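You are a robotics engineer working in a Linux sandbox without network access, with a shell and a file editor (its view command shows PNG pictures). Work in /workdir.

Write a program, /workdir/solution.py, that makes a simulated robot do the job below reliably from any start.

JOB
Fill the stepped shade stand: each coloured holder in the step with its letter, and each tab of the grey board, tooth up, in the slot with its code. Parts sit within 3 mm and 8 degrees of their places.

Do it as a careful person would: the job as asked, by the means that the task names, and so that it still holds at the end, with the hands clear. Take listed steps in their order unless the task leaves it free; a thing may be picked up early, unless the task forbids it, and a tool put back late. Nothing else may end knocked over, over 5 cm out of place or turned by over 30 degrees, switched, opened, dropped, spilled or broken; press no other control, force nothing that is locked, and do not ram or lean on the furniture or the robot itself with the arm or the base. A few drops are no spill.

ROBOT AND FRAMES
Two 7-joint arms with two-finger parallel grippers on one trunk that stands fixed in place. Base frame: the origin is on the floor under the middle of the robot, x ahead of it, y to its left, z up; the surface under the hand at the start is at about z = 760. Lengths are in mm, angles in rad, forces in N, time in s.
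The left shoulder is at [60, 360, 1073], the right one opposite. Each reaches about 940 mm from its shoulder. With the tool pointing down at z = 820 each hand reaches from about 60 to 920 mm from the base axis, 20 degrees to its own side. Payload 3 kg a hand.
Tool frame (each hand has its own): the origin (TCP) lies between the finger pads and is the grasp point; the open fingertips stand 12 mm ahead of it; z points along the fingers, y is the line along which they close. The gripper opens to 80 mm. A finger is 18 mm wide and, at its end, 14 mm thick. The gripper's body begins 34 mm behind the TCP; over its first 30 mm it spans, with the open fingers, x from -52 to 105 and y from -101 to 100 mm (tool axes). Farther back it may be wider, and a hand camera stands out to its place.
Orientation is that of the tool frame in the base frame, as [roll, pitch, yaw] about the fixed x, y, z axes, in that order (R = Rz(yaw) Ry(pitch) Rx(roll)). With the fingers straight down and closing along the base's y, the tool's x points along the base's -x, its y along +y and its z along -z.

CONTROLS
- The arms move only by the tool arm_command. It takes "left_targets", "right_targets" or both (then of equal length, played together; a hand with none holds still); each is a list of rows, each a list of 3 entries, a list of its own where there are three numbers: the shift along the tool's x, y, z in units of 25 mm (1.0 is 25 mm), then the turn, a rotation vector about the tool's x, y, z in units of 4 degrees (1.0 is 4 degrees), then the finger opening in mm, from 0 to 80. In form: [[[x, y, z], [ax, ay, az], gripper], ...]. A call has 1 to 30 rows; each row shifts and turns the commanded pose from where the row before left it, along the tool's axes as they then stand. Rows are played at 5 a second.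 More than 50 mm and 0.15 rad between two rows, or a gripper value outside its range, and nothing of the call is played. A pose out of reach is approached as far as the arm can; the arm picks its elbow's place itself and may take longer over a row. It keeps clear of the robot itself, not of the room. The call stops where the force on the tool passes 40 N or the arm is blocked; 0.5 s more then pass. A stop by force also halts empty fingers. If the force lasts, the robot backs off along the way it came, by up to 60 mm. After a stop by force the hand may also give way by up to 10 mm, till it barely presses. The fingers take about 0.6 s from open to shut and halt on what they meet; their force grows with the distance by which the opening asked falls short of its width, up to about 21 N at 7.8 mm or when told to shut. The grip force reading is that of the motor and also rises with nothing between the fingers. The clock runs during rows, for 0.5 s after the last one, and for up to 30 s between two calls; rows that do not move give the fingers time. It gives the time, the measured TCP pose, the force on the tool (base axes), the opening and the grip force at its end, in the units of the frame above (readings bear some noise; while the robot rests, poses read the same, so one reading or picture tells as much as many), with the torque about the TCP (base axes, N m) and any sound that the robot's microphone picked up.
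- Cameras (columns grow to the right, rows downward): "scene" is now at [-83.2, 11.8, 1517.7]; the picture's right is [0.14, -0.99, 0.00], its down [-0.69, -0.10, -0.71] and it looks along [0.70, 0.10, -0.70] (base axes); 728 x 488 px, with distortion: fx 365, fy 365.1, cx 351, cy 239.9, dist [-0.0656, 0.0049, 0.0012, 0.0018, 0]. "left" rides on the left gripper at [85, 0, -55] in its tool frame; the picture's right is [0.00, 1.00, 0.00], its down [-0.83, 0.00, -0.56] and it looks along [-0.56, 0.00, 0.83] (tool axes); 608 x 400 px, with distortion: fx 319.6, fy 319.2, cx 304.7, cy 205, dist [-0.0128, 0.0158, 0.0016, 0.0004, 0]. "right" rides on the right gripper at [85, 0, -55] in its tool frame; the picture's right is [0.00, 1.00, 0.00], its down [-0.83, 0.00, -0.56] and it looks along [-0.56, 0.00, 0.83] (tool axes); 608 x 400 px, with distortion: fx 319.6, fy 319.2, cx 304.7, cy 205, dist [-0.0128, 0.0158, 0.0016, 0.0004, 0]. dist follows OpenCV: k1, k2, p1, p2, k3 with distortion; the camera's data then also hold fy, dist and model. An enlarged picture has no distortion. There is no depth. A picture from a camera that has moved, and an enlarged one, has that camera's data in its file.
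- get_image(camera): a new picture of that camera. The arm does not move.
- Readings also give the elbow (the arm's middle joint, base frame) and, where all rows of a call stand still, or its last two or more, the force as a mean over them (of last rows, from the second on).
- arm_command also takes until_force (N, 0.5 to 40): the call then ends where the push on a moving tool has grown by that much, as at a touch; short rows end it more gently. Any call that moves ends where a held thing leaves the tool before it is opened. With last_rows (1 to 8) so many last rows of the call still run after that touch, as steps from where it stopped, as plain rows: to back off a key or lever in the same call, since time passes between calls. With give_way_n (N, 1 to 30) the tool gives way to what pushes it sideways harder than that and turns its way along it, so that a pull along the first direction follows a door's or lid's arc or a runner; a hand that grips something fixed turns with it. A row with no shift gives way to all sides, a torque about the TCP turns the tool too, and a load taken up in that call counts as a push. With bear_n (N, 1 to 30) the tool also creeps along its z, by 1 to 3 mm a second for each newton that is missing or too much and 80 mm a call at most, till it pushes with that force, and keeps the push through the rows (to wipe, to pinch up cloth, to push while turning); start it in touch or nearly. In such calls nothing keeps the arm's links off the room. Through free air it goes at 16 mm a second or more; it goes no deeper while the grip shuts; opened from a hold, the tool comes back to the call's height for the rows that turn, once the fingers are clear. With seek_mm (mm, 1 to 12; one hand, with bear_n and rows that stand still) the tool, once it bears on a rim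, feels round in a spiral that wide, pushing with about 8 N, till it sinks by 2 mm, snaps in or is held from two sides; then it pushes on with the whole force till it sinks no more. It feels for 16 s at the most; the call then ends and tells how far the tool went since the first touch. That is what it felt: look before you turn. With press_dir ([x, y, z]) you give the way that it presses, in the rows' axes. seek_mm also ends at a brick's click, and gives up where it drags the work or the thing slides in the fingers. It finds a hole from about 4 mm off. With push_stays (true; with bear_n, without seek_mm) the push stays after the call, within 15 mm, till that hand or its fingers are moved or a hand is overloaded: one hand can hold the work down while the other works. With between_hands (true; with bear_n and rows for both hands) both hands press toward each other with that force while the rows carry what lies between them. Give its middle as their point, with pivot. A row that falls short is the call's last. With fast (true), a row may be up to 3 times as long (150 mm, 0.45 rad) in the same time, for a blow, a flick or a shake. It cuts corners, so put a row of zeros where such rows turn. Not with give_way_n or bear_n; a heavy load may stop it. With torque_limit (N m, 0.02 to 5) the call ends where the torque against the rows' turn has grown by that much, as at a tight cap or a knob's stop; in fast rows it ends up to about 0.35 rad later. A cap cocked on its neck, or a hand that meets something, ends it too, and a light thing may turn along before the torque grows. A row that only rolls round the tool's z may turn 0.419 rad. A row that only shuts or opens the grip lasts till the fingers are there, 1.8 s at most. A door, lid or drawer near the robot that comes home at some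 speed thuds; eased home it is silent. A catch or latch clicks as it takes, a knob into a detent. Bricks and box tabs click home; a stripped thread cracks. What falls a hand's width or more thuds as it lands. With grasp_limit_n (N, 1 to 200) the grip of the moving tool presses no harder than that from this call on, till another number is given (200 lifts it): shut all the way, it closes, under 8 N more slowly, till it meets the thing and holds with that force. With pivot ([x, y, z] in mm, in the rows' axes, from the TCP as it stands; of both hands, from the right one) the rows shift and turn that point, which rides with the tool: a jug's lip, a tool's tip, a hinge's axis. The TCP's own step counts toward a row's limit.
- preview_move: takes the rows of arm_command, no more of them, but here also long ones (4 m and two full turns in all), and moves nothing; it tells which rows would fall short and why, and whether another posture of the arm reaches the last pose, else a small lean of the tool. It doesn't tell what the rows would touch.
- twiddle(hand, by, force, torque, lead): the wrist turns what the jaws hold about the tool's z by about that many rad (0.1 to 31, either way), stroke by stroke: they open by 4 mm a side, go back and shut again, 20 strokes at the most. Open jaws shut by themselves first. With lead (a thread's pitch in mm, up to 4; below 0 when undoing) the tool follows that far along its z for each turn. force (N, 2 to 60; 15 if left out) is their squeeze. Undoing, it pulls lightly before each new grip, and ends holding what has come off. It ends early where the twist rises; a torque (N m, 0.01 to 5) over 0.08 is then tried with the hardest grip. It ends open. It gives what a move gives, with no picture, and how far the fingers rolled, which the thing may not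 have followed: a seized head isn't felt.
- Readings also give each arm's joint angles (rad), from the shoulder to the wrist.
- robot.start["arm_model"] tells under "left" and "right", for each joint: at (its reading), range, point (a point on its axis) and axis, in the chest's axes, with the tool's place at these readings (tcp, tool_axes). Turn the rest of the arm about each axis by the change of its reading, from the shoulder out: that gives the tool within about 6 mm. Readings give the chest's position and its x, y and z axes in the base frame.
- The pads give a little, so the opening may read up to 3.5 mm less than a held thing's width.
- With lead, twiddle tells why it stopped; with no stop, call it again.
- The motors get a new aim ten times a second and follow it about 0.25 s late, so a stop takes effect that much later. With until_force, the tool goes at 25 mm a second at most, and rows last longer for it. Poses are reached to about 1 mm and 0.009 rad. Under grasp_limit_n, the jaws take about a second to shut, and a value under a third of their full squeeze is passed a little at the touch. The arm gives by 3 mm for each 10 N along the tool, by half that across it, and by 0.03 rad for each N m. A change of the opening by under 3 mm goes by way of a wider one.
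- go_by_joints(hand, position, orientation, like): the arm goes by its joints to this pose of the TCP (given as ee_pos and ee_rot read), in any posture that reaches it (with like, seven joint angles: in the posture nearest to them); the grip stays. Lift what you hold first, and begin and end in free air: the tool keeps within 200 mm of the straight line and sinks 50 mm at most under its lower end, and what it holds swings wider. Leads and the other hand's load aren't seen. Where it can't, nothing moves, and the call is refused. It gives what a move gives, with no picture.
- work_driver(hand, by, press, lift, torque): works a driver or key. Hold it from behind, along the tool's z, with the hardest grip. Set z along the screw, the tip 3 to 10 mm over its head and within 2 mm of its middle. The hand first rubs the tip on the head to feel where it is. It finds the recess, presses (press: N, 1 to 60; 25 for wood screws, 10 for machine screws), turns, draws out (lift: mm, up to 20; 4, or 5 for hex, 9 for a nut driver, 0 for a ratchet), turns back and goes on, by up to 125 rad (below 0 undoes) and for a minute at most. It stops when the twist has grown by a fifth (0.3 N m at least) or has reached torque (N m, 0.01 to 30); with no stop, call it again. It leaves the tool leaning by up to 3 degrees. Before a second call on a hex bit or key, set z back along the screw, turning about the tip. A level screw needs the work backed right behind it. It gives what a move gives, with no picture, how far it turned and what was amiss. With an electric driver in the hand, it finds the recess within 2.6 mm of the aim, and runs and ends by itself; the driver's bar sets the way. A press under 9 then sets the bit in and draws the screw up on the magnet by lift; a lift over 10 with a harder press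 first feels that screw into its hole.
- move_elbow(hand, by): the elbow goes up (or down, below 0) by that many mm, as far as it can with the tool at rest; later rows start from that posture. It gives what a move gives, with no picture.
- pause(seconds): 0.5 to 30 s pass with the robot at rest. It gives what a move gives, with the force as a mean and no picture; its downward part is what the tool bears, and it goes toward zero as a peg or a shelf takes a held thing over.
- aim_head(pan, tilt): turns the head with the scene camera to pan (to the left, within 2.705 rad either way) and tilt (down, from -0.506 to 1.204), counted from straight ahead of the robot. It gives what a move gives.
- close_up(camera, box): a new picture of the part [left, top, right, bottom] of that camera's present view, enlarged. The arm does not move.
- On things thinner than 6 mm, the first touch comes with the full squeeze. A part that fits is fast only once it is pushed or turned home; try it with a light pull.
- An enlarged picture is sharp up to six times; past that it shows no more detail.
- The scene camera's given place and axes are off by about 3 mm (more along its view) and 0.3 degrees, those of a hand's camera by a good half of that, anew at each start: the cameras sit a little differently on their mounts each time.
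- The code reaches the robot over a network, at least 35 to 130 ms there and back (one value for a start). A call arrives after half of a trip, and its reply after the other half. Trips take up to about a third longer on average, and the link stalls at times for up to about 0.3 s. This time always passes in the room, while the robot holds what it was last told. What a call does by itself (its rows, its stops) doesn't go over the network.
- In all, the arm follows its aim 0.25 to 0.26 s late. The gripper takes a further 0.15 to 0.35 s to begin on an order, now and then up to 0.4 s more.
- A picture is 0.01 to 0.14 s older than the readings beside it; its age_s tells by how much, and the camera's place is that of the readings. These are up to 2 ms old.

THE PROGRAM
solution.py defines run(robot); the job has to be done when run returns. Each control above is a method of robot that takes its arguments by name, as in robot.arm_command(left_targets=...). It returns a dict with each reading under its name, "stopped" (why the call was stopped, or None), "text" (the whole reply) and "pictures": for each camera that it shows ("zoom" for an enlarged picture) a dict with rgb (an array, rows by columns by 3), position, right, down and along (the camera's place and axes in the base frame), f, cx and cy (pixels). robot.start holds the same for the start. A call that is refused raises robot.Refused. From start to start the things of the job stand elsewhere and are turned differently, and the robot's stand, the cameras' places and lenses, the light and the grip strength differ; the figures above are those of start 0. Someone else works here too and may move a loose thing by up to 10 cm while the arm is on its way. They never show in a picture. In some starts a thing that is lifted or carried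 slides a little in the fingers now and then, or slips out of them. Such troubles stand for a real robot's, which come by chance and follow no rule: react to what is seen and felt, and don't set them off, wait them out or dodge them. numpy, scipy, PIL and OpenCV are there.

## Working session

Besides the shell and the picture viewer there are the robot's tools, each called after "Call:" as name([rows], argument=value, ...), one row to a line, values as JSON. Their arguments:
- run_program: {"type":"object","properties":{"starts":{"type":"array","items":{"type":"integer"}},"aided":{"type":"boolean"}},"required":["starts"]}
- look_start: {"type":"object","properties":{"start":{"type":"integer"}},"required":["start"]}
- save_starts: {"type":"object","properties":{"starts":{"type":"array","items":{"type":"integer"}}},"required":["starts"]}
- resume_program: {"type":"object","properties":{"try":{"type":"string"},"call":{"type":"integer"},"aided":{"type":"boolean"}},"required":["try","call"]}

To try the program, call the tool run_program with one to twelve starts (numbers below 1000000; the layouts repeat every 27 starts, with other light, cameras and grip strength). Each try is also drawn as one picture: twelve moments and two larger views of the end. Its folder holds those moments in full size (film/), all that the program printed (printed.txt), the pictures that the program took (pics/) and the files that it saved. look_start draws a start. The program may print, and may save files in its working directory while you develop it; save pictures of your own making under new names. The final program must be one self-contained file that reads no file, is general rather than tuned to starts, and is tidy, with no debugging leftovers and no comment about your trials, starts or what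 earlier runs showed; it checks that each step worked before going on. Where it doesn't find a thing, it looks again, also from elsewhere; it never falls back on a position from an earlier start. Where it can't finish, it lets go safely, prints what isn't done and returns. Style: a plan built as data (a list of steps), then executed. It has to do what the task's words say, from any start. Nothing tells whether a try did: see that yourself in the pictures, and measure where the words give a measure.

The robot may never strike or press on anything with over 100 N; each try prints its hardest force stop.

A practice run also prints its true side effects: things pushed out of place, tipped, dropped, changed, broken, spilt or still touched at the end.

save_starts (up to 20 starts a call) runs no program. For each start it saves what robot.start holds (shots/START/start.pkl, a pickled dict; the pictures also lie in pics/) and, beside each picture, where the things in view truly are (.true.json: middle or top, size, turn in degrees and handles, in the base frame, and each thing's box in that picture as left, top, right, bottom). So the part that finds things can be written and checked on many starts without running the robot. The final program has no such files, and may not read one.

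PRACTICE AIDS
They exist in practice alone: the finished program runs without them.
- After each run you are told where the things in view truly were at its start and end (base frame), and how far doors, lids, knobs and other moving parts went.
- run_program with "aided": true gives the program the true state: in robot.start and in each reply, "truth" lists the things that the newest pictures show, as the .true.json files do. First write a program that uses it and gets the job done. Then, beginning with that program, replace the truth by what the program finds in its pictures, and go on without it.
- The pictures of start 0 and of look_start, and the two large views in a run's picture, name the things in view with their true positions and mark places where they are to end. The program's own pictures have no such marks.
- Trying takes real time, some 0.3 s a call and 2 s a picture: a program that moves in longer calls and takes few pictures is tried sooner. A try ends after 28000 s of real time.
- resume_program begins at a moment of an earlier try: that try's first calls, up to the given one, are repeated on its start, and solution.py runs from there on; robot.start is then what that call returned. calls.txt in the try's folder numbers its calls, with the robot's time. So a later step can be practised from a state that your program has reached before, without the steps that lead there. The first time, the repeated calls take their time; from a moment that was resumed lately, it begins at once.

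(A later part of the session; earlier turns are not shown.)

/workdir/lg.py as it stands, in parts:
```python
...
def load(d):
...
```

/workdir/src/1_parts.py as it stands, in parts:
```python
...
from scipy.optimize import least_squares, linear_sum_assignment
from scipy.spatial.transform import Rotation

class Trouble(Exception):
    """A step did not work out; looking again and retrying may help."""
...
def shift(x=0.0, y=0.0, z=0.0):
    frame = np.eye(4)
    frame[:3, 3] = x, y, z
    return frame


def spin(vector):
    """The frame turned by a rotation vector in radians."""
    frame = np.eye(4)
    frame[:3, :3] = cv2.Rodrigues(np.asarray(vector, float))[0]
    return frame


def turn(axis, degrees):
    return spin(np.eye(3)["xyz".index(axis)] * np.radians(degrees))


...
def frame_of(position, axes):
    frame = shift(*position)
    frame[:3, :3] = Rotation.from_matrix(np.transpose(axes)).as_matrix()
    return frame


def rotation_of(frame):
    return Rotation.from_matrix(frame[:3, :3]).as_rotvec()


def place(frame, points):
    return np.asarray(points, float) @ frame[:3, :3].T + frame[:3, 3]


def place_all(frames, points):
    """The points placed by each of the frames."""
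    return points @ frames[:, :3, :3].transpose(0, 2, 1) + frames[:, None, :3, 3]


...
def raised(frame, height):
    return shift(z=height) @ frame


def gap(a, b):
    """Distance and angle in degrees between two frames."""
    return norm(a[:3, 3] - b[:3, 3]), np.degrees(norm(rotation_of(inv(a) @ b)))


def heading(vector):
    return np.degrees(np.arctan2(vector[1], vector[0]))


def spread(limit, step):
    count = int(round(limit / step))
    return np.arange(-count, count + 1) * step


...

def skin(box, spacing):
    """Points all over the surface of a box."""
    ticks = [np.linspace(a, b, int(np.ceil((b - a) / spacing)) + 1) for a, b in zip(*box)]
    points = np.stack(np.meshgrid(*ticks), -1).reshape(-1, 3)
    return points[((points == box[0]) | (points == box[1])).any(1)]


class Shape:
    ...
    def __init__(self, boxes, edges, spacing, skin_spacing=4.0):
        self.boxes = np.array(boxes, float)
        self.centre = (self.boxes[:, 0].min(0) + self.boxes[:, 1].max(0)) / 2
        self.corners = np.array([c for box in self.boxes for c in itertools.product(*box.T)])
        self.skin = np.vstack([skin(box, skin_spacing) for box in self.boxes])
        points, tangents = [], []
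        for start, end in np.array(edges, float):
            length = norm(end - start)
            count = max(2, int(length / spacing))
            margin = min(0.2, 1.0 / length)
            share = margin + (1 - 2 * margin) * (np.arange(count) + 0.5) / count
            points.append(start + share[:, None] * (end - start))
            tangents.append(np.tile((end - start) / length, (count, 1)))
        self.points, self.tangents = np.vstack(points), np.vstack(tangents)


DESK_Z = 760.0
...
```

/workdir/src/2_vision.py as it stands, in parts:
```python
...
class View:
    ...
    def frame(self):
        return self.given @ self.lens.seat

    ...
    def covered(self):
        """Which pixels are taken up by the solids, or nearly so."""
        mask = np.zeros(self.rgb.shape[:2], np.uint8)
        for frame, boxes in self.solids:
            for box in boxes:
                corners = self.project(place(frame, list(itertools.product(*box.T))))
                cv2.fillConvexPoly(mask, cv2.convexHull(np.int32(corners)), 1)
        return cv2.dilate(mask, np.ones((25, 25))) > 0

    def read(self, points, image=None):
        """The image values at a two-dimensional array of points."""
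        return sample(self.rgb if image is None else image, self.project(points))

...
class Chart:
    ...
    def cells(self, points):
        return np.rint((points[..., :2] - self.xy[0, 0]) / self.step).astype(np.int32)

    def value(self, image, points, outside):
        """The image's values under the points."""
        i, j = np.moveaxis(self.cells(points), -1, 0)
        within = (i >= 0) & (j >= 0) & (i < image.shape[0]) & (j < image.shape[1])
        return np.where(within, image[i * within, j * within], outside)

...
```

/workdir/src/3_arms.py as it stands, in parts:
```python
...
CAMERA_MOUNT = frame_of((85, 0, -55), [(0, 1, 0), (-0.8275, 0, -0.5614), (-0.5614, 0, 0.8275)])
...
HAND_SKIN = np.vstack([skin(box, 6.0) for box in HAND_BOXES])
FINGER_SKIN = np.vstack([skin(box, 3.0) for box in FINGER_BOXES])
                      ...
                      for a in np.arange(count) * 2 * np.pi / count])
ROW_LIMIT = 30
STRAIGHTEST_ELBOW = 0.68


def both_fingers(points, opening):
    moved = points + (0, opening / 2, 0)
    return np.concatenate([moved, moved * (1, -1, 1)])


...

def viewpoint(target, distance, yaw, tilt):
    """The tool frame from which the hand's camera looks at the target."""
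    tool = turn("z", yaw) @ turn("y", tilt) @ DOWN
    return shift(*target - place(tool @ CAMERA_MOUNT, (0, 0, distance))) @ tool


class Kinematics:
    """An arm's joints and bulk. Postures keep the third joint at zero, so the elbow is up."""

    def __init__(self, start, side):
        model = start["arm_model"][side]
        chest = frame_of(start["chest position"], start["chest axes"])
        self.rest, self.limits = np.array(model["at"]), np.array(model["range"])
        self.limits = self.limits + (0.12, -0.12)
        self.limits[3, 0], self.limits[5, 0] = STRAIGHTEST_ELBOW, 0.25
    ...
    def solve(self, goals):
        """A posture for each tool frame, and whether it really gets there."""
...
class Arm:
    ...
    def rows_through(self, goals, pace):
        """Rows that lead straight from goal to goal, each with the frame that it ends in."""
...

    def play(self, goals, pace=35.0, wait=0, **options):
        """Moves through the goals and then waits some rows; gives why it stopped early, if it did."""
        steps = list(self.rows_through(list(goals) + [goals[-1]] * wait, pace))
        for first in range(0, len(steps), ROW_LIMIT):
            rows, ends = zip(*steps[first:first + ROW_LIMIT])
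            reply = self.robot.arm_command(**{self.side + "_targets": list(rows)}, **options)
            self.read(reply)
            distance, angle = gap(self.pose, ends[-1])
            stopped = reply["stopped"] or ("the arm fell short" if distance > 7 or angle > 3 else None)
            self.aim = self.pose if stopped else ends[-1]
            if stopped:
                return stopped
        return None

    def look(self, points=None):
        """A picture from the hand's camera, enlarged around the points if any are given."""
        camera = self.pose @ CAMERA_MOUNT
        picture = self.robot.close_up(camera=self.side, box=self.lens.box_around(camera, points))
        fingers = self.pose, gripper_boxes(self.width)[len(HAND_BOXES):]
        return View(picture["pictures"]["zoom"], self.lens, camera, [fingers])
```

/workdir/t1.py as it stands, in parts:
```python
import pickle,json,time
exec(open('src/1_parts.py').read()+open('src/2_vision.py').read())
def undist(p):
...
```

View /workdir/start0/pics/000_scene.png

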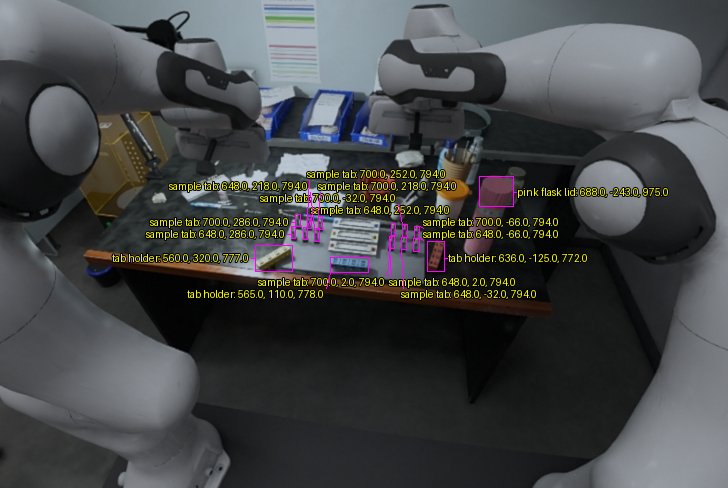

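```bash
cd /workdir && cat tab.py && python3 tab.py && python3 lg.py runs/011_start9 3 0.8 3 4 7 9 11 13 15 && cat runs/011_start9/notes.txt | cut -c1-200
```

```text
import json,pickle,glob,numpy as np,os
for s in sorted(int(x) for x in os.listdir('shots')):
    T={}
    for c in ('scene','left','right'):
        for t in json.load(open(f'shots/{s}/pics/000_{c}.true.json'))['things']:
            T[(t['name'],str(t.get('centre')))]=t
    st=pickle.load(open(f'shots/{s}/start.pkl','rb'))
    tabs=np.array([t['centre'] for t in T.values() if t['name']=='sample tab'])
    print(s,'ntabs',len(tabs),tabs.min(0),tabs.max(0),set(t['yaw'] for t in T.values() if t['name']=='sample tab'),'L',st['left_ee_pos'],'R',st['right_ee_pos'])
    for t in T.values():
        if t['name']!='sample tab':
            if 'size' in t: print('     ',t['name'],t['centre'],t['yaw'],t['tilt'],t['foot_top_z'])
            else: print('     ',t)
0 ntabs 12 [648. -66. 794.] [700. 286. 794.] {-90.0} L [577.7, 392.3, 1048.3] R [656.3, -21.5, 1095.9]
      tab holder [636.0, -125.0, 772.0] -14.0 0 [760.0, 784.0]
      tab holder [560.0, 320.0, 777.0] 135.0 8 [759.0, 795.0]
      tab holder [565.0, 110.0, 778.0] -90.0 0 [766.0, 790.0]
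      pink flask lid [688.0, -243.0, 975.0] -90.0 0 [955.0, 995.0]
1 ntabs 12 [ 648. -216.  794.] [700. 136. 794.] {-90.0} L [585.7, 217.4, 1042.1] R [627.8, -233.0, 1119.4]
      tab holder [584.0, -252.0, 777.0] -96.0 7 [759.0, 795.0]
      tab holder [506.0, 76.0, 772.0] -77.0 90 [760.0, 784.0]
      tab holder [575.0, -84.0, 778.0] -84.0 0 [766.0, 790.0]
      pink flask lid [688.0, -393.0, 975.0] -90.0 0 [955.0, 995.0]
2 ntabs 12 [ 698. -166.  794.] [750. 186. 794.] {-90.0} L [545.3, 306.4, 1044.4] R [546.1, -121.2, 1020.8]
      tab holder [619.0, -159.0, 778.0] -105.0 0 [766.0, 790.0]
      tab holder [645.0, 235.0, 776.0] 74.0 5 [759.0, 793.0]
      tab holder [595.0, 44.0, 778.0] -94.0 0 [766.0, 790.0]
      pink flask lid [738.0, -343.0, 975.0] -90.0 0 [955.0, 995.0]
3 ntabs 12 [ 648. -166.  794.] [700. 186. 794.] {-90.0} L [468.7, 330.9, 1109.4] R [518.7, -132.1, 1053.6]
      tab holder [569.0, -280.0, 772.0] 38.0 0 [760.0, 784.0]
      tab holder [556.0, 240.0, 776.0] -105.0 5 [760.0, 792.0]
      tab holder [560.0, -114.0, 778.0] -148.0 0 [766.0, 790.0]
      pink flask lid [688.0, -343.0, 975.0] -90.0 0 [955.0, 995.0]
4 ntabs 12 [ 698. -216.  794.] [750. 136. 794.] {-90.0} L [548.4, 283.7, 1081.6] R [514.9, -158.1, 1032.8]
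      tab holder [653.0, -294.0, 772.0] -135.0 0 [760.0, 784.0]
      tab holder [630.0, 139.0, 778.0] -138.0 0 [766.0, 790.0]
      tab holder [615.0, -40.0, 778.0] -90.0 0 [766.0, 790.0]
      {'name': 'lamp head', 'centre': [773.0, 390.0, 1257.0], 'handles': [[750.0, 382.0, 1287.0]], 'moves': 'turns', 'axis': [-0.97, 0.23, 0.0], 'pivot': [826.0, 448.0, 1273.0], 'now': -0.0, 'shut_open': [0.0, 35.0]}
5 ntabs 12 [748. -66. 794.] [800. 286. 794.] {-90.0} L [471.0, 298.5, 1034.1] R [680.1, -145.5, 1022.2]
      tab holder [691.0, -62.0, 778.0] -72.0 0 [766.0, 790.0]
      tab holder [694.0, 332.0, 776.0] 110.0 6 [760.0, 793.0]
      tab holder [653.0, 65.0, 778.0] -139.0 0 [766.0, 790.0]
      pink flask lid [788.0, -243.0, 975.0] -90.0 0 [955.0, 995.0]
6 ntabs 12 [ 698. -166.  794.] [750. 186. 794.] {-90.0} L [576.6, 360.0, 1103.9] R [653.7, -113.8, 1101.7]
      tab holder [721.0, -238.0, 775.0] -113.0 4 [759.0, 791.0]
      tab holder [673.0, 296.0, 772.0] 23.0 0 [760.0, 784.0]
      tab holder [602.0, -19.0, 778.0] -179.0 0 [766.0, 790.0]
      {'name': 'lamp head', 'centre': [773.0, 440.0, 1257.0], 'handles': [[750.0, 432.0, 1287.0]], 'moves': 'turns', 'axis': [-0.97, 0.23, 0.0], 'pivot': [826.0, 499.0, 1273.0], 'now': -0.0, 'shut_open': [0.0, 35.0]}
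7 ntabs 12 [ 748. -266.  794.] [800.  86. 794.] {-90.0} L [479.2, 190.8, 1113.1] R [541.6, -234.9, 1115.4]
      tab holder [779.0, -326.0, 772.0] 179.0 0 [760.0, 784.0]
      tab holder [661.0, 75.0, 778.0] 177.0 0 [766.0, 790.0]
      tab holder [741.0, 183.0, 772.0] 104.0 0 [760.0, 784.0]
      pink flask lid [788.0, -443.0, 975.0] -90.0 0 [955.0, 995.0]
8 ntabs 12 [ 648. -266.  794.] [700.  86. 794.] {-90.0} L [583.5, 237.0, 1038.5] R [482.2, -248.3, 1096.2]
      tab holder [554.0, -160.0, 778.0] -80.0 0 [766.0, 790.0]
      tab holder [719.0, 218.0, 772.0] 92.0 0 [760.0, 784.0]
      tab holder [757.0, -15.0, 775.0] 88.0 1 [763.0, 788.0]
      {'name': 'lamp head', 'centre': [723.0, 340.0, 1257.0], 'handles': [[700.0, 332.0, 1287.0]], 'moves': 'turns', 'axis': [-0.97, 0.23, 0.0], 'pivot': [776.0, 399.0, 1273.0], 'now': -0.0, 'shut_open': [0.0, 35.0]}
9 ntabs 12 [ 648. -216.  794.] [700. 136. 794.] {-90.0} L [631.1, 255.2, 1084.3] R [602.5, -164.7, 1077.9]
      tab holder [603.0, -298.0, 772.0] 45.0 0 [760.0, 784.0]
      tab holder [594.0, 161.0, 778.0] -115.0 0 [766.0, 790.0]
      tab holder [756.0, -192.0, 773.0] -82.0 59 [757.0, 790.0]
      {'name': 'lamp head', 'centre': [723.0, 390.0, 1257.0], 'handles': [[700.0, 382.0, 1287.0]], 'moves': 'turns', 'axis': [-0.97, 0.23, 0.0], 'pivot': [776.0, 448.0, 1273.0], 'now': -0.0, 'shut_open': [0.0, 35.0]}
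10 ntabs 12 [648. -66. 794.] [700. 286. 794.] {-90.0} L [469.0, 435.3, 1037.2] R [409.3, -32.8, 1095.3]
      tab holder [563.0, -111.0, 776.0] 72.0 6 [760.0, 793.0]
      tab holder [619.0, 397.0, 772.0] -19.0 0 [760.0, 784.0]
      tab holder [565.0, 110.0, 778.0] -90.0 0 [766.0, 790.0]
      {'name': 'lamp head', 'centre': [723.0, 540.0, 1257.0], 'handles': [[700.0, 532.0, 1287.0]], 'moves': 'turns', 'axis': [-0.97, 0.23, 0.0], 'pivot': [776.0, 599.0, 1273.0], 'now': -0.0, 'shut_open': [0.0, 35.0]}
11 ntabs 12 [ 698. -116.  794.] [750. 236. 794.] {-90.0} L [529.4, 281.2, 1064.9] R [634.5, -106.5, 1103.4]
      tab holder [724.0, -213.0, 772.0] -8.0 0 [760.0, 784.0]
      tab holder [768.0, 311.0, 772.0] 159.0 0 [760.0, 784.0]
      tab holder [653.0, 279.0, 772.0] 4.0 0 [760.0, 784.0]
      pink flask lid [738.0, -293.0, 975.0] -90.0 0 [955.0, 995.0]
12 ntabs 12 [ 698. -216.  794.] [750. 136. 794.] {-90.0} L [606.8, 318.8, 1043.2] R [502.4, -201.6, 1045.2]
      tab holder [637.0, -352.0, 772.0] -173.0 0 [760.0, 784.0]
      tab holder [716.0, 240.0, 772.0] -156.0 0 [760.0, 784.0]
      tab holder [615.0, -40.0, 778.0] -90.0 0 [766.0, 790.0]
      {'name': 'lamp head', 'centre': [773.0, 390.0, 1257.0], 'handles': [[750.0, 382.0, 1287.0]], 'moves': 'turns', 'axis': [-0.97, 0.23, 0.0], 'pivot': [826.0, 448.0, 1273.0], 'now': -0.0, 'shut_open': [0.0, 35.0]}
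13 ntabs 12 [ 698. -116.  794.] [750. 236. 794.] {-90.0} L [568.2, 352.7, 1065.5] R [563.8, -168.7, 1053.7]
      tab holder [642.0, -147.0, 778.0] 67.0 8 [759.0, 796.0]
      tab holder [739.0, 322.0, 772.0] 172.0 0 [760.0, 784.0]
      tab holder [615.0, 60.0, 778.0] -90.0 0 [766.0, 790.0]
      pink flask lid [738.0, -293.0, 975.0] -90.0 0 [955.0, 995.0]
14 ntabs 12 [748. -66. 794.] [800. 286. 794.] {-90.0} L [582.4, 379.9, 1095.3] R [428.2, -561.8, 1023.9]
      tab holder [666.0, -121.0, 776.0] 69.0 5 [760.0, 792.0]
      tab holder [788.0, 419.0, 772.0] 24.0 0 [760.0, 784.0]
      tab holder [665.0, 110.0, 778.0] -90.0 0 [766.0, 790.0]
      {'name': 'lamp head', 'centre': [823.0, 540.0, 1257.0], 'handles': [[800.0, 532.0, 1287.0]], 'moves': 'turns', 'axis': [-0.97, 0.23, 0.0], 'pivot': [876.0, 598.0, 1273.0], 'now': -0.0, 'shut_open': [0.0, 35.0]}
15 ntabs 12 [ 748. -116.  794.] [800. 236. 794.] {-90.0} L [513.5, 310.5, 1092.9] R [622.0, -142.5, 1032.9]
      tab holder [636.0, 104.0, 777.0] -119.0 11 [759.0, 796.0]
      tab holder [712.0, 276.0, 777.0] -83.0 6 [759.0, 794.0]
      tab holder [812.0, 306.0, 772.0] 137.0 0 [760.0, 784.0]
      pink flask lid [788.0, -293.0, 975.0] -90.0 0 [955.0, 995.0]
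16 ntabs 12 [748. -66. 794.] [800. 286. 794.] {-90.0} L [524.3, 350.8, 1054.0] R [577.9, -102.8, 1013.9]
      tab holder [673.0, -68.0, 778.0] 158.0 0 [766.0, 790.0]
      tab holder [641.0, 279.0, 778.0] 79.0 0 [766.0, 790.0]
      tab holder [737.0, -157.0, 772.0] -8.0 0 [760.0, 784.0]
      pink flask lid [788.0, -243.0, 975.0] -90.0 0 [955.0, 995.0]
17 ntabs 12 [748. -66. 794.] [800. 286. 794.] {-90.0} L [478.8, 286.4, 1085.8] R [536.1, -39.5, 1053.1]
      tab holder [687.0, -40.0, 778.0] -109.0 0 [766.0, 790.0]
      tab holder [661.0, 313.0, 778.0] 104.0 0 [766.0, 790.0]
      tab holder [769.0, -151.0, 772.0] 10.0 0 [760.0, 784.0]
      pink flask lid [788.0, -243.0, 975.0] -90.0 0 [955.0, 995.0]
18 ntabs 12 [ 698. -116.  794.] [750. 236. 794.] {-90.0} L [586.9, 359.1, 1019.2] R [557.0, -123.7, 1013.0]
      tab holder [607.0, 70.0, 778.0] -45.0 0 [766.0, 790.0]
      tab holder [594.0, 254.0, 778.0] -116.0 0 [766.0, 790.0]
      tab holder [847.0, -322.0, 772.0] -56.0 0 [760.0, 784.0]
      pink flask lid [738.0, -293.0, 975.0] -90.0 0 [955.0, 995.0]
19 ntabs 12 [ 648. -216.  794.] [700. 136. 794.] {-90.0} L [626.4, 298.6, 1101.4] R [531.4, -231.6, 1079.9]
      tab holder [507.0, -221.0, 772.0] 99.0 90 [760.0, 784.0]
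      tab holder [564.0, 130.0, 778.0] 165.0 0 [766.0, 790.0]
      tab holder [553.0, -65.0, 778.0] -153.0 0 [766.0, 790.0]
      {'name': 'lamp head', 'centre': [723.0, 390.0, 1257.0], 'handles': [[700.0, 382.0, 1287.0]], 'moves': 'turns', 'axis': [-0.97, 0.23, 0.0], 'pivot': [776.0, 448.0, 1273.0], 'now': -0.0, 'shut_open': [0.0, 35.0]}
20 ntabs 12 [ 748. -266.  794.] [800.  86. 794.] {-90.0} L [511.7, 160.1, 1055.4] R [522.5, -278.6, 1071.7]
      tab holder [699.0, -243.0, 778.0] -98.0 0 [766.0, 790.0]
      tab holder [793.0, 181.0, 772.0] 133.0 0 [760.0, 784.0]
      tab holder [671.0, -71.0, 778.0] 103.0 0 [766.0, 790.0]
      pink flask lid [788.0, -443.0, 975.0] -90.0 0 [955.0, 995.0]
21 ntabs 12 [ 698. -116.  794.] [750. 236. 794.] {-90.0} L [458.1, 255.3, 1068.5] R [417.2, -580.5, 1032.8]
      tab holder [646.0, -264.0, 772.0] -126.0 0 [760.0, 784.0]
      tab holder [740.0, 357.0, 772.0] 147.0 0 [760.0, 784.0]
      tab holder [651.0, 239.0, 778.0] 103.0 0 [766.0, 790.0]
      {'name': 'lamp button', 'centre': [757.0, 450.0, 1302.0], 'handles': [[758.0, 447.0, 1303.0]], 'moves': 'slides', 'axis': [-0.36, 0.92, -0.13], 'now': -0.0, 'shut_open': [0.0, 3.0]}
22 ntabs 12 [ 698. -166.  794.] [750. 186. 794.] {-90.0} L [565.6, 263.6, 1074.2] R [535.7, -197.4, 1093.9]
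      tab holder [582.0, -141.0, 777.0] -108.0 12 [759.0, 794.0]
      tab holder [650.0, 224.0, 777.0] 106.0 6 [759.0, 795.0]
      tab holder [615.0, 10.0, 778.0] -90.0 0 [766.0, 790.0]
      pink flask lid [738.0, -343.0, 975.0] -90.0 0 [955.0, 995.0]
23 ntabs 12 [ 748. -116.  794.] [800. 236. 794.] {-90.0} L [489.7, 305.0, 1115.2] R [543.5, -143.9, 1069.6]
      tab holder [666.0, 219.0, 778.0] 132.0 0 [766.0, 790.0]
      tab holder [733.0, 323.0, 772.0] -2.0 0 [760.0, 784.0]
      tab holder [705.0, -194.0, 772.0] -154.0 0 [760.0, 784.0]
      pink flask lid [788.0, -293.0, 975.0] -90.0 0 [955.0, 995.0]
24 ntabs 12 [748. -66. 794.] [800. 286. 794.] {-90.0} L [465.0, 375.8, 1072.1] R [424.1, -568.9, 1049.8]
      tab holder [673.0, -120.0, 776.0] 120.0 5 [759.0, 792.0]
      tab holder [645.0, 291.0, 778.0] -121.0 0 [766.0, 790.0]
      tab holder [641.0, 116.0, 778.0] -56.0 0 [766.0, 790.0]
      {'name': 'lamp button', 'centre': [807.0, 500.0, 1302.0], 'handles': [[808.0, 497.0, 1303.0]], 'moves': 'slides', 'axis': [-0.36, 0.92, -0.13], 'now': -0.0, 'shut_open': [0.0, 3.0]}
25 ntabs 12 [ 648. -166.  794.] [700. 186. 794.] {-90.0} L [575.2, 344.7, 1092.2] R [506.4, -163.2, 1117.4]
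      tab holder [580.0, -290.0, 772.0] -167.0 0 [760.0, 784.0]
      tab holder [599.0, 145.0, 778.0] 116.0 0 [766.0, 790.0]
      tab holder [585.0, -3.0, 778.0] 95.0 0 [766.0, 790.0]
      pink flask lid [688.0, -343.0, 975.0] -90.0 0 [955.0, 995.0]
26 ntabs 12 [ 698. -166.  794.] [750. 186. 794.] {-90.0} L [604.6, 281.7, 1094.0] R [621.7, -135.5, 1075.6]
      tab holder [722.0, -253.0, 772.0] 163.0 0 [760.0, 784.0]
      tab holder [769.0, 308.0, 772.0] 94.0 0 [760.0, 784.0]
      tab holder [615.0, 10.0, 778.0] -90.0 0 [766.0, 790.0]
      pink flask lid [738.0, -343.0, 975.0] -90.0 0 [955.0, 995.0]
27 ntabs 12 [648. -66. 794.] [700. 286. 794.] {-90.0} L [493.8, 456.5, 1050.5] R [542.8, -110.2, 1074.3]
      tab holder [636.0, -125.0, 772.0] -14.0 0 [760.0, 784.0]
      tab holder [560.0, 320.0, 777.0] 135.0 8 [759.0, 795.0]
      tab holder [565.0, 110.0, 778.0] -90.0 0 [766.0, 790.0]
      pink flask lid [688.0, -243.0, 975.0] -90.0 0 [955.0, 995.0]
28 ntabs 12 [ 648. -216.  794.] [700. 136. 794.] {-90.0} L [517.3, 182.3, 1069.3] R [647.5, -223.8, 1108.9]
      tab holder [584.0, -252.0, 777.0] -96.0 7 [759.0, 795.0]
      tab holder [506.0, 77.0, 772.0] -77.0 90 [760.0, 784.0]
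      tab holder [575.0, -84.0, 778.0] -84.0 0 [766.0, 790.0]
      pink flask lid [688.0, -393.0, 975.0] -90.0 0 [955.0, 995.0]
29 ntabs 12 [ 698. -166.  794.] [750. 186. 794.] {-90.0} L [575.0, 277.5, 1098.3] R [602.8, -169.6, 1120.5]
      tab holder [619.0, -159.0, 778.0] -105.0 0 [766.0, 790.0]
      tab holder [645.0, 235.0, 776.0] 74.0 5 [759.0, 793.0]
      tab holder [595.0, 44.0, 778.0] -94.0 0 [766.0, 790.0]
      pink flask lid [738.0, -343.0, 975.0] -90.0 0 [955.0, 995.0]
54 ntabs 12 [648. -66. 794.] [700. 286. 794.] {-90.0} L [451.9, 327.1, 1062.9] R [535.1, -101.5, 1096.3]
      tab holder [636.0, -125.0, 772.0] -14.0 0 [760.0, 784.0]
      tab holder [560.0, 320.0, 777.0] 135.0 8 [759.0, 795.0]
      tab holder [565.0, 110.0, 778.0] -90.0 0 [766.0, 790.0]
      pink flask lid [688.0, -243.0, 975.0] -90.0 0 [955.0, 995.0]
81 ntabs 12 [648. -66. 794.] [700. 286. 794.] {-90.0} L [499.8, 387.6, 1079.9] R [604.3, -125.2, 1112.8]
      tab holder [636.0, -125.0, 772.0] -14.0 0 [760.0, 784.0]
      tab holder [560.0, 320.0, 777.0] 135.0 8 [759.0, 795.0]
      tab holder [565.0, 110.0, 778.0] -90.0 0 [766.0, 790.0]
      pink flask lid [688.0, -243.0, 975.0] -90.0 0 [955.0, 995.0]
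[0 t0.0] board [640.0, -40.0, 766.0]
[1 t2.9] None
[2 t5.9] None
[6 t9.0] (-230, 520, 330, -30, 0) [483.61, 437.5, 1041.0] [1.0] None [0.05, -0.33, -0.22, 2.5, -0.08, 0.96, -0.64]
[8 t10.8] (-230, 300, 330, 0, 0) [495.0, 260.0, 1041.0] [1.0] None [0.13, -0.27, 0.09, 2.45, 0.03, 0.96, 0.2]
[10 t12.5] (-120, 120, 330, 15, 10) [591.63, 99.19, 1027.08] [1.0] None [0.23, 0.25, 0.21, 1.84, 0.06, 1.19, 0.68]
[12 t16.5] (70, 170, 340, -90, 45) [710.0, 108.79, 1007.01] [1.0] None [0.45, 0.86, 0.2, 1.01, -0.78, 1.77, -0.92]
[14 t19.3] (130, 30, 330, -150, 35) [737.02, -29.04, 1002.19] [1.0] None [0.36, 0.72, 0.38, 1.32, -0.96, 1.06, -1.53]
[17 t20.9] -170 30 [643.04, -45.11, 937.29] True None [0.26, 0.57, 0.45, 1.77, -1.02, 0.71, -1.61]
[19 t23.6] -110 0 [688.82, 6.21, 931.99] True None [0.12, 0.75, 0.52, 1.42, -0.39, 1.07, -1.2]
[19 t23.6] -80 30 [677.11, -68.96, 937.29] False None [0.12, 0.75, 0.52, 1.42, -0.39, 1.07, -1.2]
[21 t27.4] -10 0 [623.57, -31.46, 931.99] True None [0.4, 0.57, 0.25, 1.64, -0.16, 0.95, 0.53]
[22 t29.1] [614.46, 102.0, 914.87] None
[26 t35.3] (-230, 520, 330, -30, 0) [483.61, -517.5, 1041.0] [1.0] None [0.07, -0.28, -0.42, 2.43, -0.13, 0.97, -0.78]
[28 t37.1] (-230, 300, 330, 0, 0) [495.0, -340.0, 1041.0] [1.0] None [0.15, -0.3, -0.1, 2.48, -0.04, 0.97, 0.08]
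[30 t39.0] (-120, 120, 330, 15, 10) [591.63, -179.19, 1027.08] [1.0] None [0.26, 0.17, 0.04, 1.95, 0.1, 1.17, 0.52]
[32 t43.0] (70, 170, 340, -90, 45) [710.0, -188.79, 1007.01] [1.0] None [0.37, 0.67, 0.12, 1.32, -0.75, 1.59, -0.94]
[34 t45.7] (130, 30, 330, -150, 35) [737.02, -50.96, 1002.19] [1.0] None [0.28, 0.56, 0.29, 1.57, -0.91, 0.9, -1.57]
[37 t47.3] -170 30 [643.04, -34.89, 937.29] True None [0.21, 0.42, 0.34, 1.97, -1.0, 0.55, -1.66]
[39 t50.0] -110 0 [688.82, -86.21, 931.99] True None [0.07, 0.6, 0.41, 1.63, -0.28, 0.97, -1.35]
[41 t52.2] -80 30 [677.11, -11.04, 937.29] True None [0.53, 0.96, 0.17, 0.92, -0.48, 1.67, -0.69]
[43 t55.4] -10 0 [623.57, -48.54, 931.99] True None [0.38, 0.44, 0.14, 1.83, -0.07, 0.87, 0.38]
[44 t56.9] [614.46, -182.0, 914.87] None
[46 t60.1] END cpu 1.37 wall 95.26
```

```bash
cd /workdir && cat t6.py t7.py t2.py
```

```text
exec(open('off.py').read())
ims=[]
for d in sorted(glob.glob(sys.argv[1]+'*')):
    st,lens,V=views_of(d);B=true_board(st)
    views=V['left'][:5]+V['right'][:5]
    ch=Chart(B[:2,3]+(90,0),270,600,6.)
    t=time.time();H=clutter_heights(ch,views,B);print(d,time.time()-t)
    im=cv2.applyColorMap(np.uint8(np.clip(H,0,255)),cv2.COLORMAP_TURBO)[:,:,::-1].copy();im[H==0]=0
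    im=cv2.resize(im,None,fx=4,fy=4,interpolation=cv2.INTER_NEAREST)
    def px(p): return tuple(int(x) for x in ((np.array(p[:2])-ch.xy[0,0])/6*4+2)[::-1])
    cv2.rectangle(im,px(place(B,(-100,-205,0))),px(place(B,(100,205,0))),(255,255,255));cv2.circle(im,px(place(B,(48,-353,0))),25,(255,255,255))
    ims.append(im[::-1,::-1])
    if d.endswith('t18'): M=[v.rgb*(1-.0*m[...,None])+m[...,None]*[0,70,0] for v in views[1:5]+views[5:9] for m in [bare_ground(v,ch.at(DESK_Z),B)*~v.covered()]]
lg.montage('v/a.png',ims+M,4,.66)
exec(open('off.py').read())
def note(*a):
    global R;R=a[1]
ims=[]
for d in sorted(glob.glob('runs/011*')):
    st,lens,V=views_of(d);B=true_board(st)
    H=[t for t in st['truth'] if t['name']=='tab holder']
    v0=V['scene'][0];v=V['scene'][1];f=fit_board(B,v);lens['scene'].seat=inv(v.given)@B@inv(f.frame)@v.given
    w=board_white(v,B)
    for L in LETTERS:
        G=guess_holder(L,v0,board_white(v0,B),B[:2,3])
        out=f'{d[9:]} {L} '+' '.join(f"{m:.2f}/{min(np.hypot(x-h['centre'][0],y-h['centre'][1]) for h in H):.0f}" for m,x,y,a in G)
        if G:
            m,x,y,a=G[0];P=np.array([x,y,775.])
            cand=[u for u in V['left']+V['right']+[v] if u.shows(P+np.array([[0,0,0],[40,0,0],[-40,0,0],[0,40,0],[0,-40,0]])).all()]
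            if cand:
                u=max(cand,key=lambda u:u.pixels_per_mm(P));t=time.time()
                r=fit_holder(L,x,y,a,u);c=place(r.frame,HOLDER.centre);h=min(H,key=lambda h:norm(c-h['centre']))
                out+=f" | {u.pixels_per_mm(P):.1f}px {r.support:.2f} {R[:4]} err {(c-h['centre']).round(1)} yaw {(heading(r.frame[:,1])-h['yaw']+90)%180-90:.0f} tilt {np.degrees(np.arccos(r.frame[2,2])):.0f}/{h['tilt']} {time.time()-t:.1f}s"
        print(out)
exec(open('off.py').read())
def note(*a): print("   ",a[1],round(a[2],2),a[3][6:]*([1,1,1,57,57,57]*2))
for d in sorted(glob.glob('runs/011*')):
    st,lens,V=views_of(d);B=true_board(st)
    t=time.time()
    G=guess_board(V['scene'][0]);f=fit_board(G[0],V['scene'][1]);w=board_white(V['scene'][1],f.frame)
    print(d,(f.frame-B)[:2,3].round(1),round(heading(f.frame[:,0]),1),round(f.support,2),step_letters(V['scene'][1],f.frame,w),round(time.time()-t,1))
    views=V['left'][5:-1]+V['right'][5:-1]
    if len(V['right'])<9: views=V['left'][5:-1]+V['right'][2:5]
    print('   ',[round(float(refit_board(f.frame,v).support),2) for v in views])
    t=time.time()
    try: g=calibrate(f.frame,views)
    except Trouble as e: print(e);continue
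    print('   ',(g-B)[:3,3],np.degrees(rotation_of(g)),round(time.time()-t,1))
    M=[]
    for i,(x,y) in enumerate(SOCKETS):
        v=V['left' if y>0 else 'right'][-1]
        M.append(code_matches(g@shift(x,y,0),v,board_white(v,g)))
    M=np.array(M);r,cc=linear_sum_assignment(-M);S=np.sort(M,1)
    print('   ',' '.join(CODES[k] for k in cc),(M.argmax(1)==cc).all(),S[:,-1].min().round(2),(S[:,-1]-S[:,-2]).min().round(2))
```

View /workdir/v/a.png

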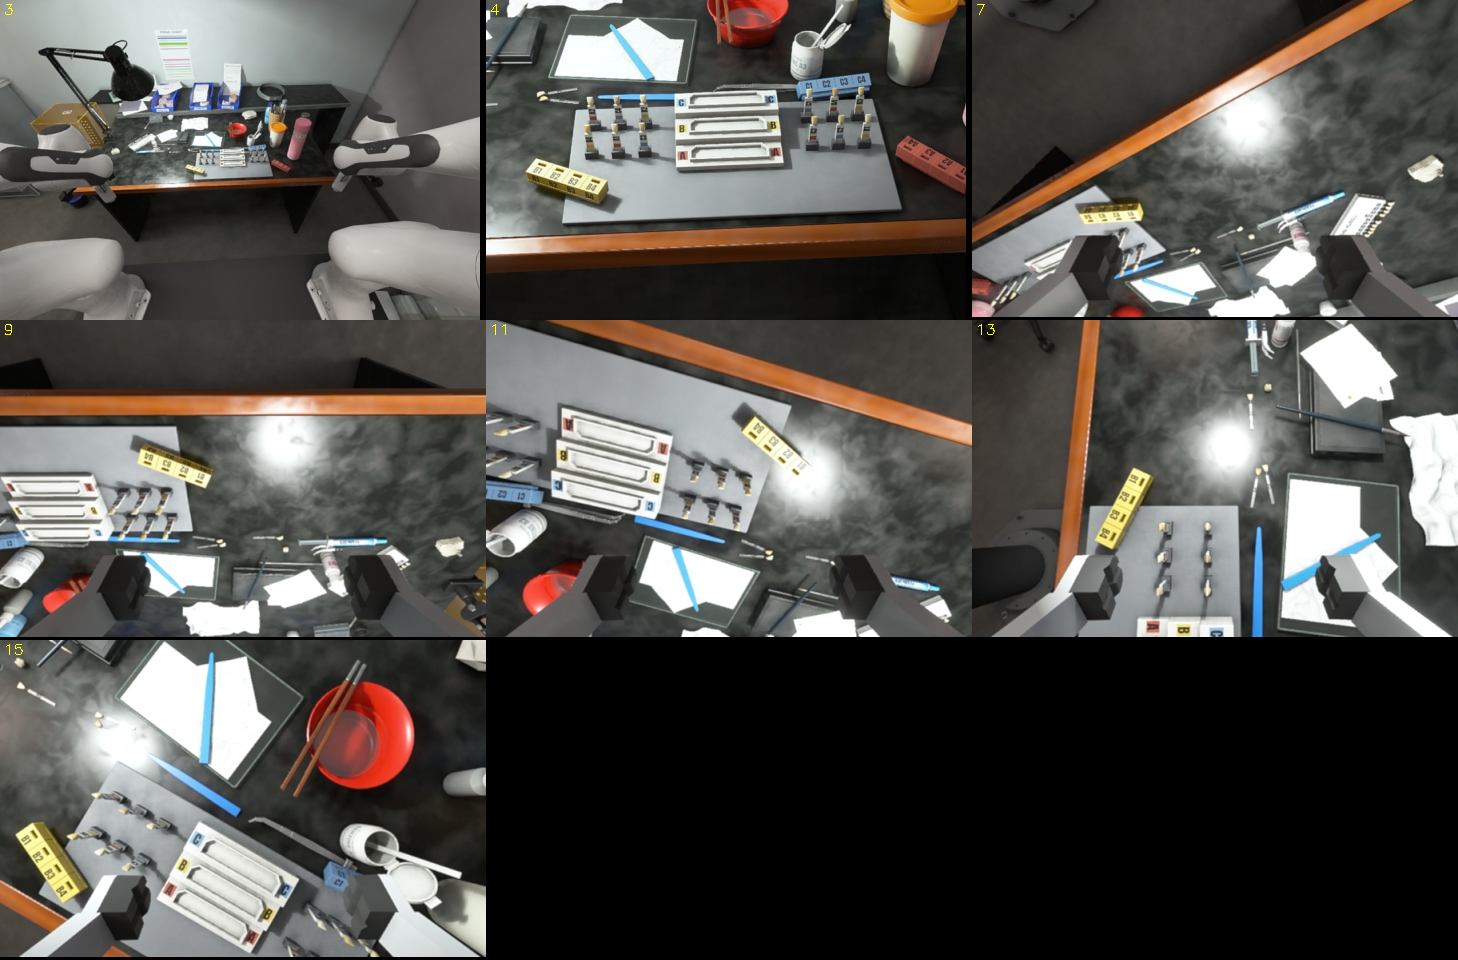

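```bash
cd /workdir && python3 - <<'EOF'
import re
p='src/3_arms.py';s=open(p).read()
a=s.index('def viewpoint(');b=s.index('class Kinematics')
s=s[:a]+s[b:]
a=s.index('    def play(self');b=s.index('    def look(self')
s=s[:a]+'''    def play(self, goals, pace=PACE, wait=0, **options):
        """Moves through the goals and then waits some rows; gives why it stopped early, if it did."""
        steps = list(self.rows_through(list(goals) + [goals[-1]] * wait, pace))
        for first in range(0, len(steps), ROW_LIMIT):
            rows, ends = zip(*steps[first:first + ROW_LIMIT])
            reply = self.robot.arm_command(**{self.side + "_targets": list(rows)}, **options)
            self.read(reply)
            distance, angle = gap(self.pose, ends[-1])
            stopped = reply["stopped"] or ("the arm fell short" if distance > 7 or angle > 3 else None)
            lost_track = stopped or "out of reach" in reply["text"]
            self.aim = self.pose if lost_track else blend(ends[-1], self.pose, 0.25)
            if stopped:
                return stopped
        return None

    def move(self, goals, **options):
        stopped = self.play(goals, **options)
        if stopped:
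            raise Trouble(f"the {self.side} arm stopped: {stopped}")

    def settle(self, goal, point):
        """Corrects the pose until a point of the tool, given in its frame, is where the goal has it."""
        for _ in range(4):
            if norm(place(self.pose, point) - place(goal, point)) < 0.4 and gap(self.pose, goal)[1] < 0.35:
                return
            self.move([goal @ inv(self.pose) @ self.aim], wait=1)

    def set_fingers(self, opening):
        self.opening = opening
        self.play([self.aim])

    def raise_elbow(self):
        if abs(self.posture[2]) > 0.3:
            self.read(self.robot.move_elbow(hand=self.side, by=300))
            self.aim = self.pose

'''+s[b:]
s=s.replace('ROW_LIMIT = 30\n','ROW_LIMIT = 30\nPACE = 45.0\n')
open(p,'w').write(s)
p='src/1_parts.py';s=open(p).read()
s=s.replace('''def heading(vector):''','''def blend(a, b, share):
    return shift(*share * (b - a)[:3, 3]) @ a @ spin(share * rotation_of(inv(a) @ b))


def heading(vector):''')
s=s.replace('''def skin(box, spacing):''','''def corners_of(box):
    return np.array(list(itertools.product(*np.transpose(box))))


def skin(box, spacing):''')
s=s.replace("np.array([c for box in self.boxes for c in itertools.product(*box.T)])","np.vstack([corners_of(box) for box in self.boxes])")
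open(p,'w').write(s)
p='src/2_vision.py';s=open(p).read()
s=s.replace("place(frame, list(itertools.product(*box.T)))","place(frame, corners_of(box))")
open(p,'w').write(s)
EOF
cat > src/4_planning.py <<'EOF'
# ---------------------------------------------------------------------------- planning moves

# Beside the board, from here back and from this height up, a bench has its lamps and shelves.
ROOF_X, ROOF_Y, ROOF_Z = -25.0, 325.0, 1150.0
SAMPLES_PER_ROW = 4


class Terrain:
    """How high everything on the desk reaches, and the room that this leaves for an arm."""

    def __init__(self, chart, ground, board, solids):
        self.chart, self.board = chart, board
        tops = np.zeros_like(ground)
        boxes = [place(frame, corners_of(box)) for frame, boxes in solids for box in boxes]
        for corners in sorted(boxes, key=lambda corners: corners[:, 2].max()):
            footprint = cv2.convexHull(chart.cells(corners)[:, ::-1].copy())
            cv2.fillConvexPoly(tops, footprint, corners[:, 2].max())
        self.heights = {0: np.maximum(ground, tops)}

    def room(self, points, margin):
        """For each set of points, its least height over all that lies within the margin of it."""
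        if margin not in self.heights:
            disc = cv2.getStructuringElement(cv2.MORPH_ELLIPSE, (2 * margin + 1,) * 2)
            self.heights[margin] = cv2.dilate(self.heights[0], disc)
        return (points[..., 2] - self.chart.value(self.heights[margin], points, DESK_Z)).min(-1)

    def under_roof(self, underside):
        x, y, _ = np.moveaxis(place(inv(self.board), underside), -1, 0)
        return ~((x > ROOF_X) & (abs(y) > ROOF_Y) & (underside[..., 2] + 60 > ROOF_Z)).any(-1)

    def strain(self, model, tools, opening, spare=0):
        """How unwelcome each tool frame is; infinite if out of reach or touching something."""
        strain = np.full(len(tools), np.inf)
        chosen = np.flatnonzero(tools[:, 2, 2] < 0.1)
        if len(chosen):
            postures, reached = model.solve(tools[chosen])
            chosen, postures = chosen[reached], postures[reached]
        if len(chosen):
            underside = model.underside(postures)
            fingers = place_all(tools[chosen], both_fingers(FINGER_SKIN, opening))
            bulk = np.hstack([place_all(tools[chosen], HAND_SKIN), underside])
            free = (self.room(fingers, 1 + spare) > 0.4 + spare) & (self.room(bulk, 4 + spare) > 2 + spare)
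            close = 2.0 * (self.room(bulk, 12 + spare) < 7 + spare) + (self.room(fingers, 4 + spare) < 0.4)
            slack = np.minimum(postures - model.limits[:, 0], model.limits[:, 1] - postures)
            stretched = np.maximum(0, 1 - slack / 0.3).sum(1)
            strain[chosen] = np.where(free & self.under_roof(underside), close + 2 * stretched, np.inf)
        return strain

    def route(self, model, keys, carried):
        """Frames that lead through the keys and over all that is in the way, and a cost for them.

        carried are the points of the fingers and their load, in the tool's frame.
        """
        postures = sweep(model, keys)
        tools, underside = model.tools(postures), model.underside(postures)
        points = np.hstack([place_all(tools, np.vstack([HAND_SKIN, carried])), underside])
        lacking = ndimage.maximum_filter1d(12 - self.room(points, 10), 2 * SAMPLES_PER_ROW + 1)
        lifts = arch_over(np.maximum(lacking[::SAMPLES_PER_ROW], 0))
        frames = [raised(tool, lift) for tool, lift in zip(tools[::SAMPLES_PER_ROW], lifts)]
        postures, reached = model.solve(np.array(frames))
        unfit = ~(reached & self.under_roof(model.underside(postures)))
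        pauses = [2 if lift > 15 else 1 for lift in lifts[[0, -1]]]
        frames = frames[:1] * pauses[0] + frames[1:-1] + frames[-1:] * pauses[1]
        return frames[int(lifts[0] == 0):] + [keys[-1]], lifts.max() + 50 * unfit.sum()

    def viewpoint(self, model, target, offset, yaw):
        """The cost and the tool frame of a look at the target, from about target + offset."""
        slides = spread(0.6, 0.15)
        strays = np.array([(x, y, 0) for x in slides for y in slides])
        eyes = target + offset + strays * norm(offset)
        rays = target + (eyes - target)[:, None] * np.linspace(0.15, 1, 60)[:, None]
        eye_costs = 9 * norm(strays, axis=1) + 6 * (self.room(rays, 0) < 0)
        rolls = np.array([turn("z", roll) @ inv(CAMERA_MOUNT) for roll in range(0, 360, 15)])
        tools = (np.array([aimed(eye, target) for eye in eyes])[:, None] @ rolls).reshape(-1, 4, 4)
        twist = abs((heading(tools[:, :2, 1].T) - 90 - yaw + 180) % 360 - 180)
        costs = np.repeat(eye_costs, len(rolls)) + 2 * np.arccos(-tools[:, 2, 2]) ** 2 + twist / 90
        for batch in np.array_split(costs.argsort(), len(costs) // 100):
            total = costs[batch] + self.strain(model, tools[batch], 80, spare=14)
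            if total.min() < np.inf:
                return total.min(), tools[batch[total.argmin()]]
        return np.inf, None


def aimed(eye, target):
    """A camera frame at the eye that looks at the target."""
    along = (target - eye) / norm(target - eye)
    right = np.cross(along, (1, 0, 0.5))
    right /= norm(right)
    return frame_of(eye, [right, np.cross(along, right), along])


def sweep(model, keys):
    """Postures that lead by the joints, at an even pace, through the key frames."""
    postures = model.solve(np.array(keys))[0]

    def between(shares):
        return np.transpose([np.interp(shares, range(len(keys)), joint) for joint in postures.T])

    shares = np.linspace(0, len(keys) - 1, 37)
    tools = model.tools(between(shares))
    rows = np.cumsum([0] + [max(distance / (0.85 * PACE), angle / 7, 1e-6)
                            for distance, angle in map(gap, tools, tools[1:])])
    samples = np.linspace(0, rows[-1], SAMPLES_PER_ROW * (int(rows[-1]) + 1) + 1)
    return between(np.interp(samples, rows, shares))


def arch_over(values):
    """The lowest curve without dips that lies over the values."""
    arch = values.copy()
    for i, j in itertools.combinations(range(len(values)), 2):
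        arch[i:j + 1] = np.maximum(arch[i:j + 1], np.linspace(values[i], values[j], j + 1 - i))
    return arch


def cheapest_chain(leg_costs):
    """The nodes on the cheapest way from the first node to the last, or None if there is none."""
    totals, before = dijkstra(np.where(np.isinf(leg_costs), 0, leg_costs), indices=0, return_predecessors=True)
    chain = [len(leg_costs) - 1]
    while np.isfinite(totals[-1]) and chain[0] != 0:
        chain.insert(0, before[chain[0]])
    return chain if chain[0] == 0 else None


EOF
sed -i 's/^from scipy.spatial.transform/from scipy.sparse.csgraph import dijkstra\nfrom scipy.spatial.transform/' src/1_parts.py
python3 - <<'EOF'
import pickle
st=pickle.load(open('/workdir/shots/0/start.pkl','rb'))
print(st['arm_model']['left']['range'],st['arm_model']['right']['range'])
EOF
cat exp/e1.py | head -80; ls runs/007_start0; grep -c . runs/007_start0/calls.txt
```

```text
[[-2.86234, 2.86234], [-1.72788, 1.72788], [-2.86234, 2.86234], [0.10472, 3.03687], [-2.86234, 2.86234], [-0.57596, 3.12414], [-3.64774, 2.07694]] [[-2.86234, 2.86234], [-1.72788, 1.72788], [-2.86234, 2.86234], [0.10472, 3.03687], [-2.86234, 2.86234], [-0.57596, 3.12414], [-3.64774, 2.07694]]
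def run(robot):
    arms={s:Arm(robot,s) for s in SIDES}
    for s,a in arms.items():
        a.play([shift(380,450*SIDES[s],1050)@turn('z',-45*SIDES[s])@DOWN])
    robot.close_up(camera='scene',box=[0,0,728,488])
    a=arms['left']
    def rep(tag):
        e=inv(a.aim)@a.pose
        q,ok=a.model.solve(a.aim[None])
        note(tag,(a.pose-a.aim)[:3,3],np.degrees(rotation_of(e)),a.posture,'ik',q[0],ok)
    R=turn('z',-90)@DOWN
    for P in [(600,200,930),(700,100,900),(650,250,900),(740,50,900),(620,120,900)]:
        a.play([shift(*P)@R]);rep('fast')
        for i in range(3):
            a.play([a.aim],wait=1);rep(' hold')
        for i in range(5):
            a.play([raised(a.aim,-3)],pace=3,until_force=4);rep(' down')
        for d in [(.5,0),(.5,0),(0,.5),(0,.5),(-1,-1)]:
            a.play([shift(*d)@a.aim]);rep(' nudge%s'%(d,))
    note(a.play([shift(930,120,900)@R]));rep('far');note(robot.reply['text'])
    note(a.play([shift(-100,0,0)@a.aim]));rep('back');note(robot.reply['text'])
above.pkl
above.png
c0.pkl
c0.png
c1.pkl
c1.png
c2.pkl
c2.png
c3.pkl
c3.png
c4.pkl
c4.png
c5.pkl
c5.png
c6.pkl
c6.png
calls.txt
d0.pkl
d0.png
d1.pkl
d1.png
d2.pkl
d2.png
e0.pkl
e0.png
e1.pkl
e1.png
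e2.pkl
e2.png
film
film.png
held.pkl
held.png
pics
placed.pkl
placed.png
printed.txt
solution.py
tababove.pkl
tababove.png
tabplaced.pkl
tabplaced.png
60
```

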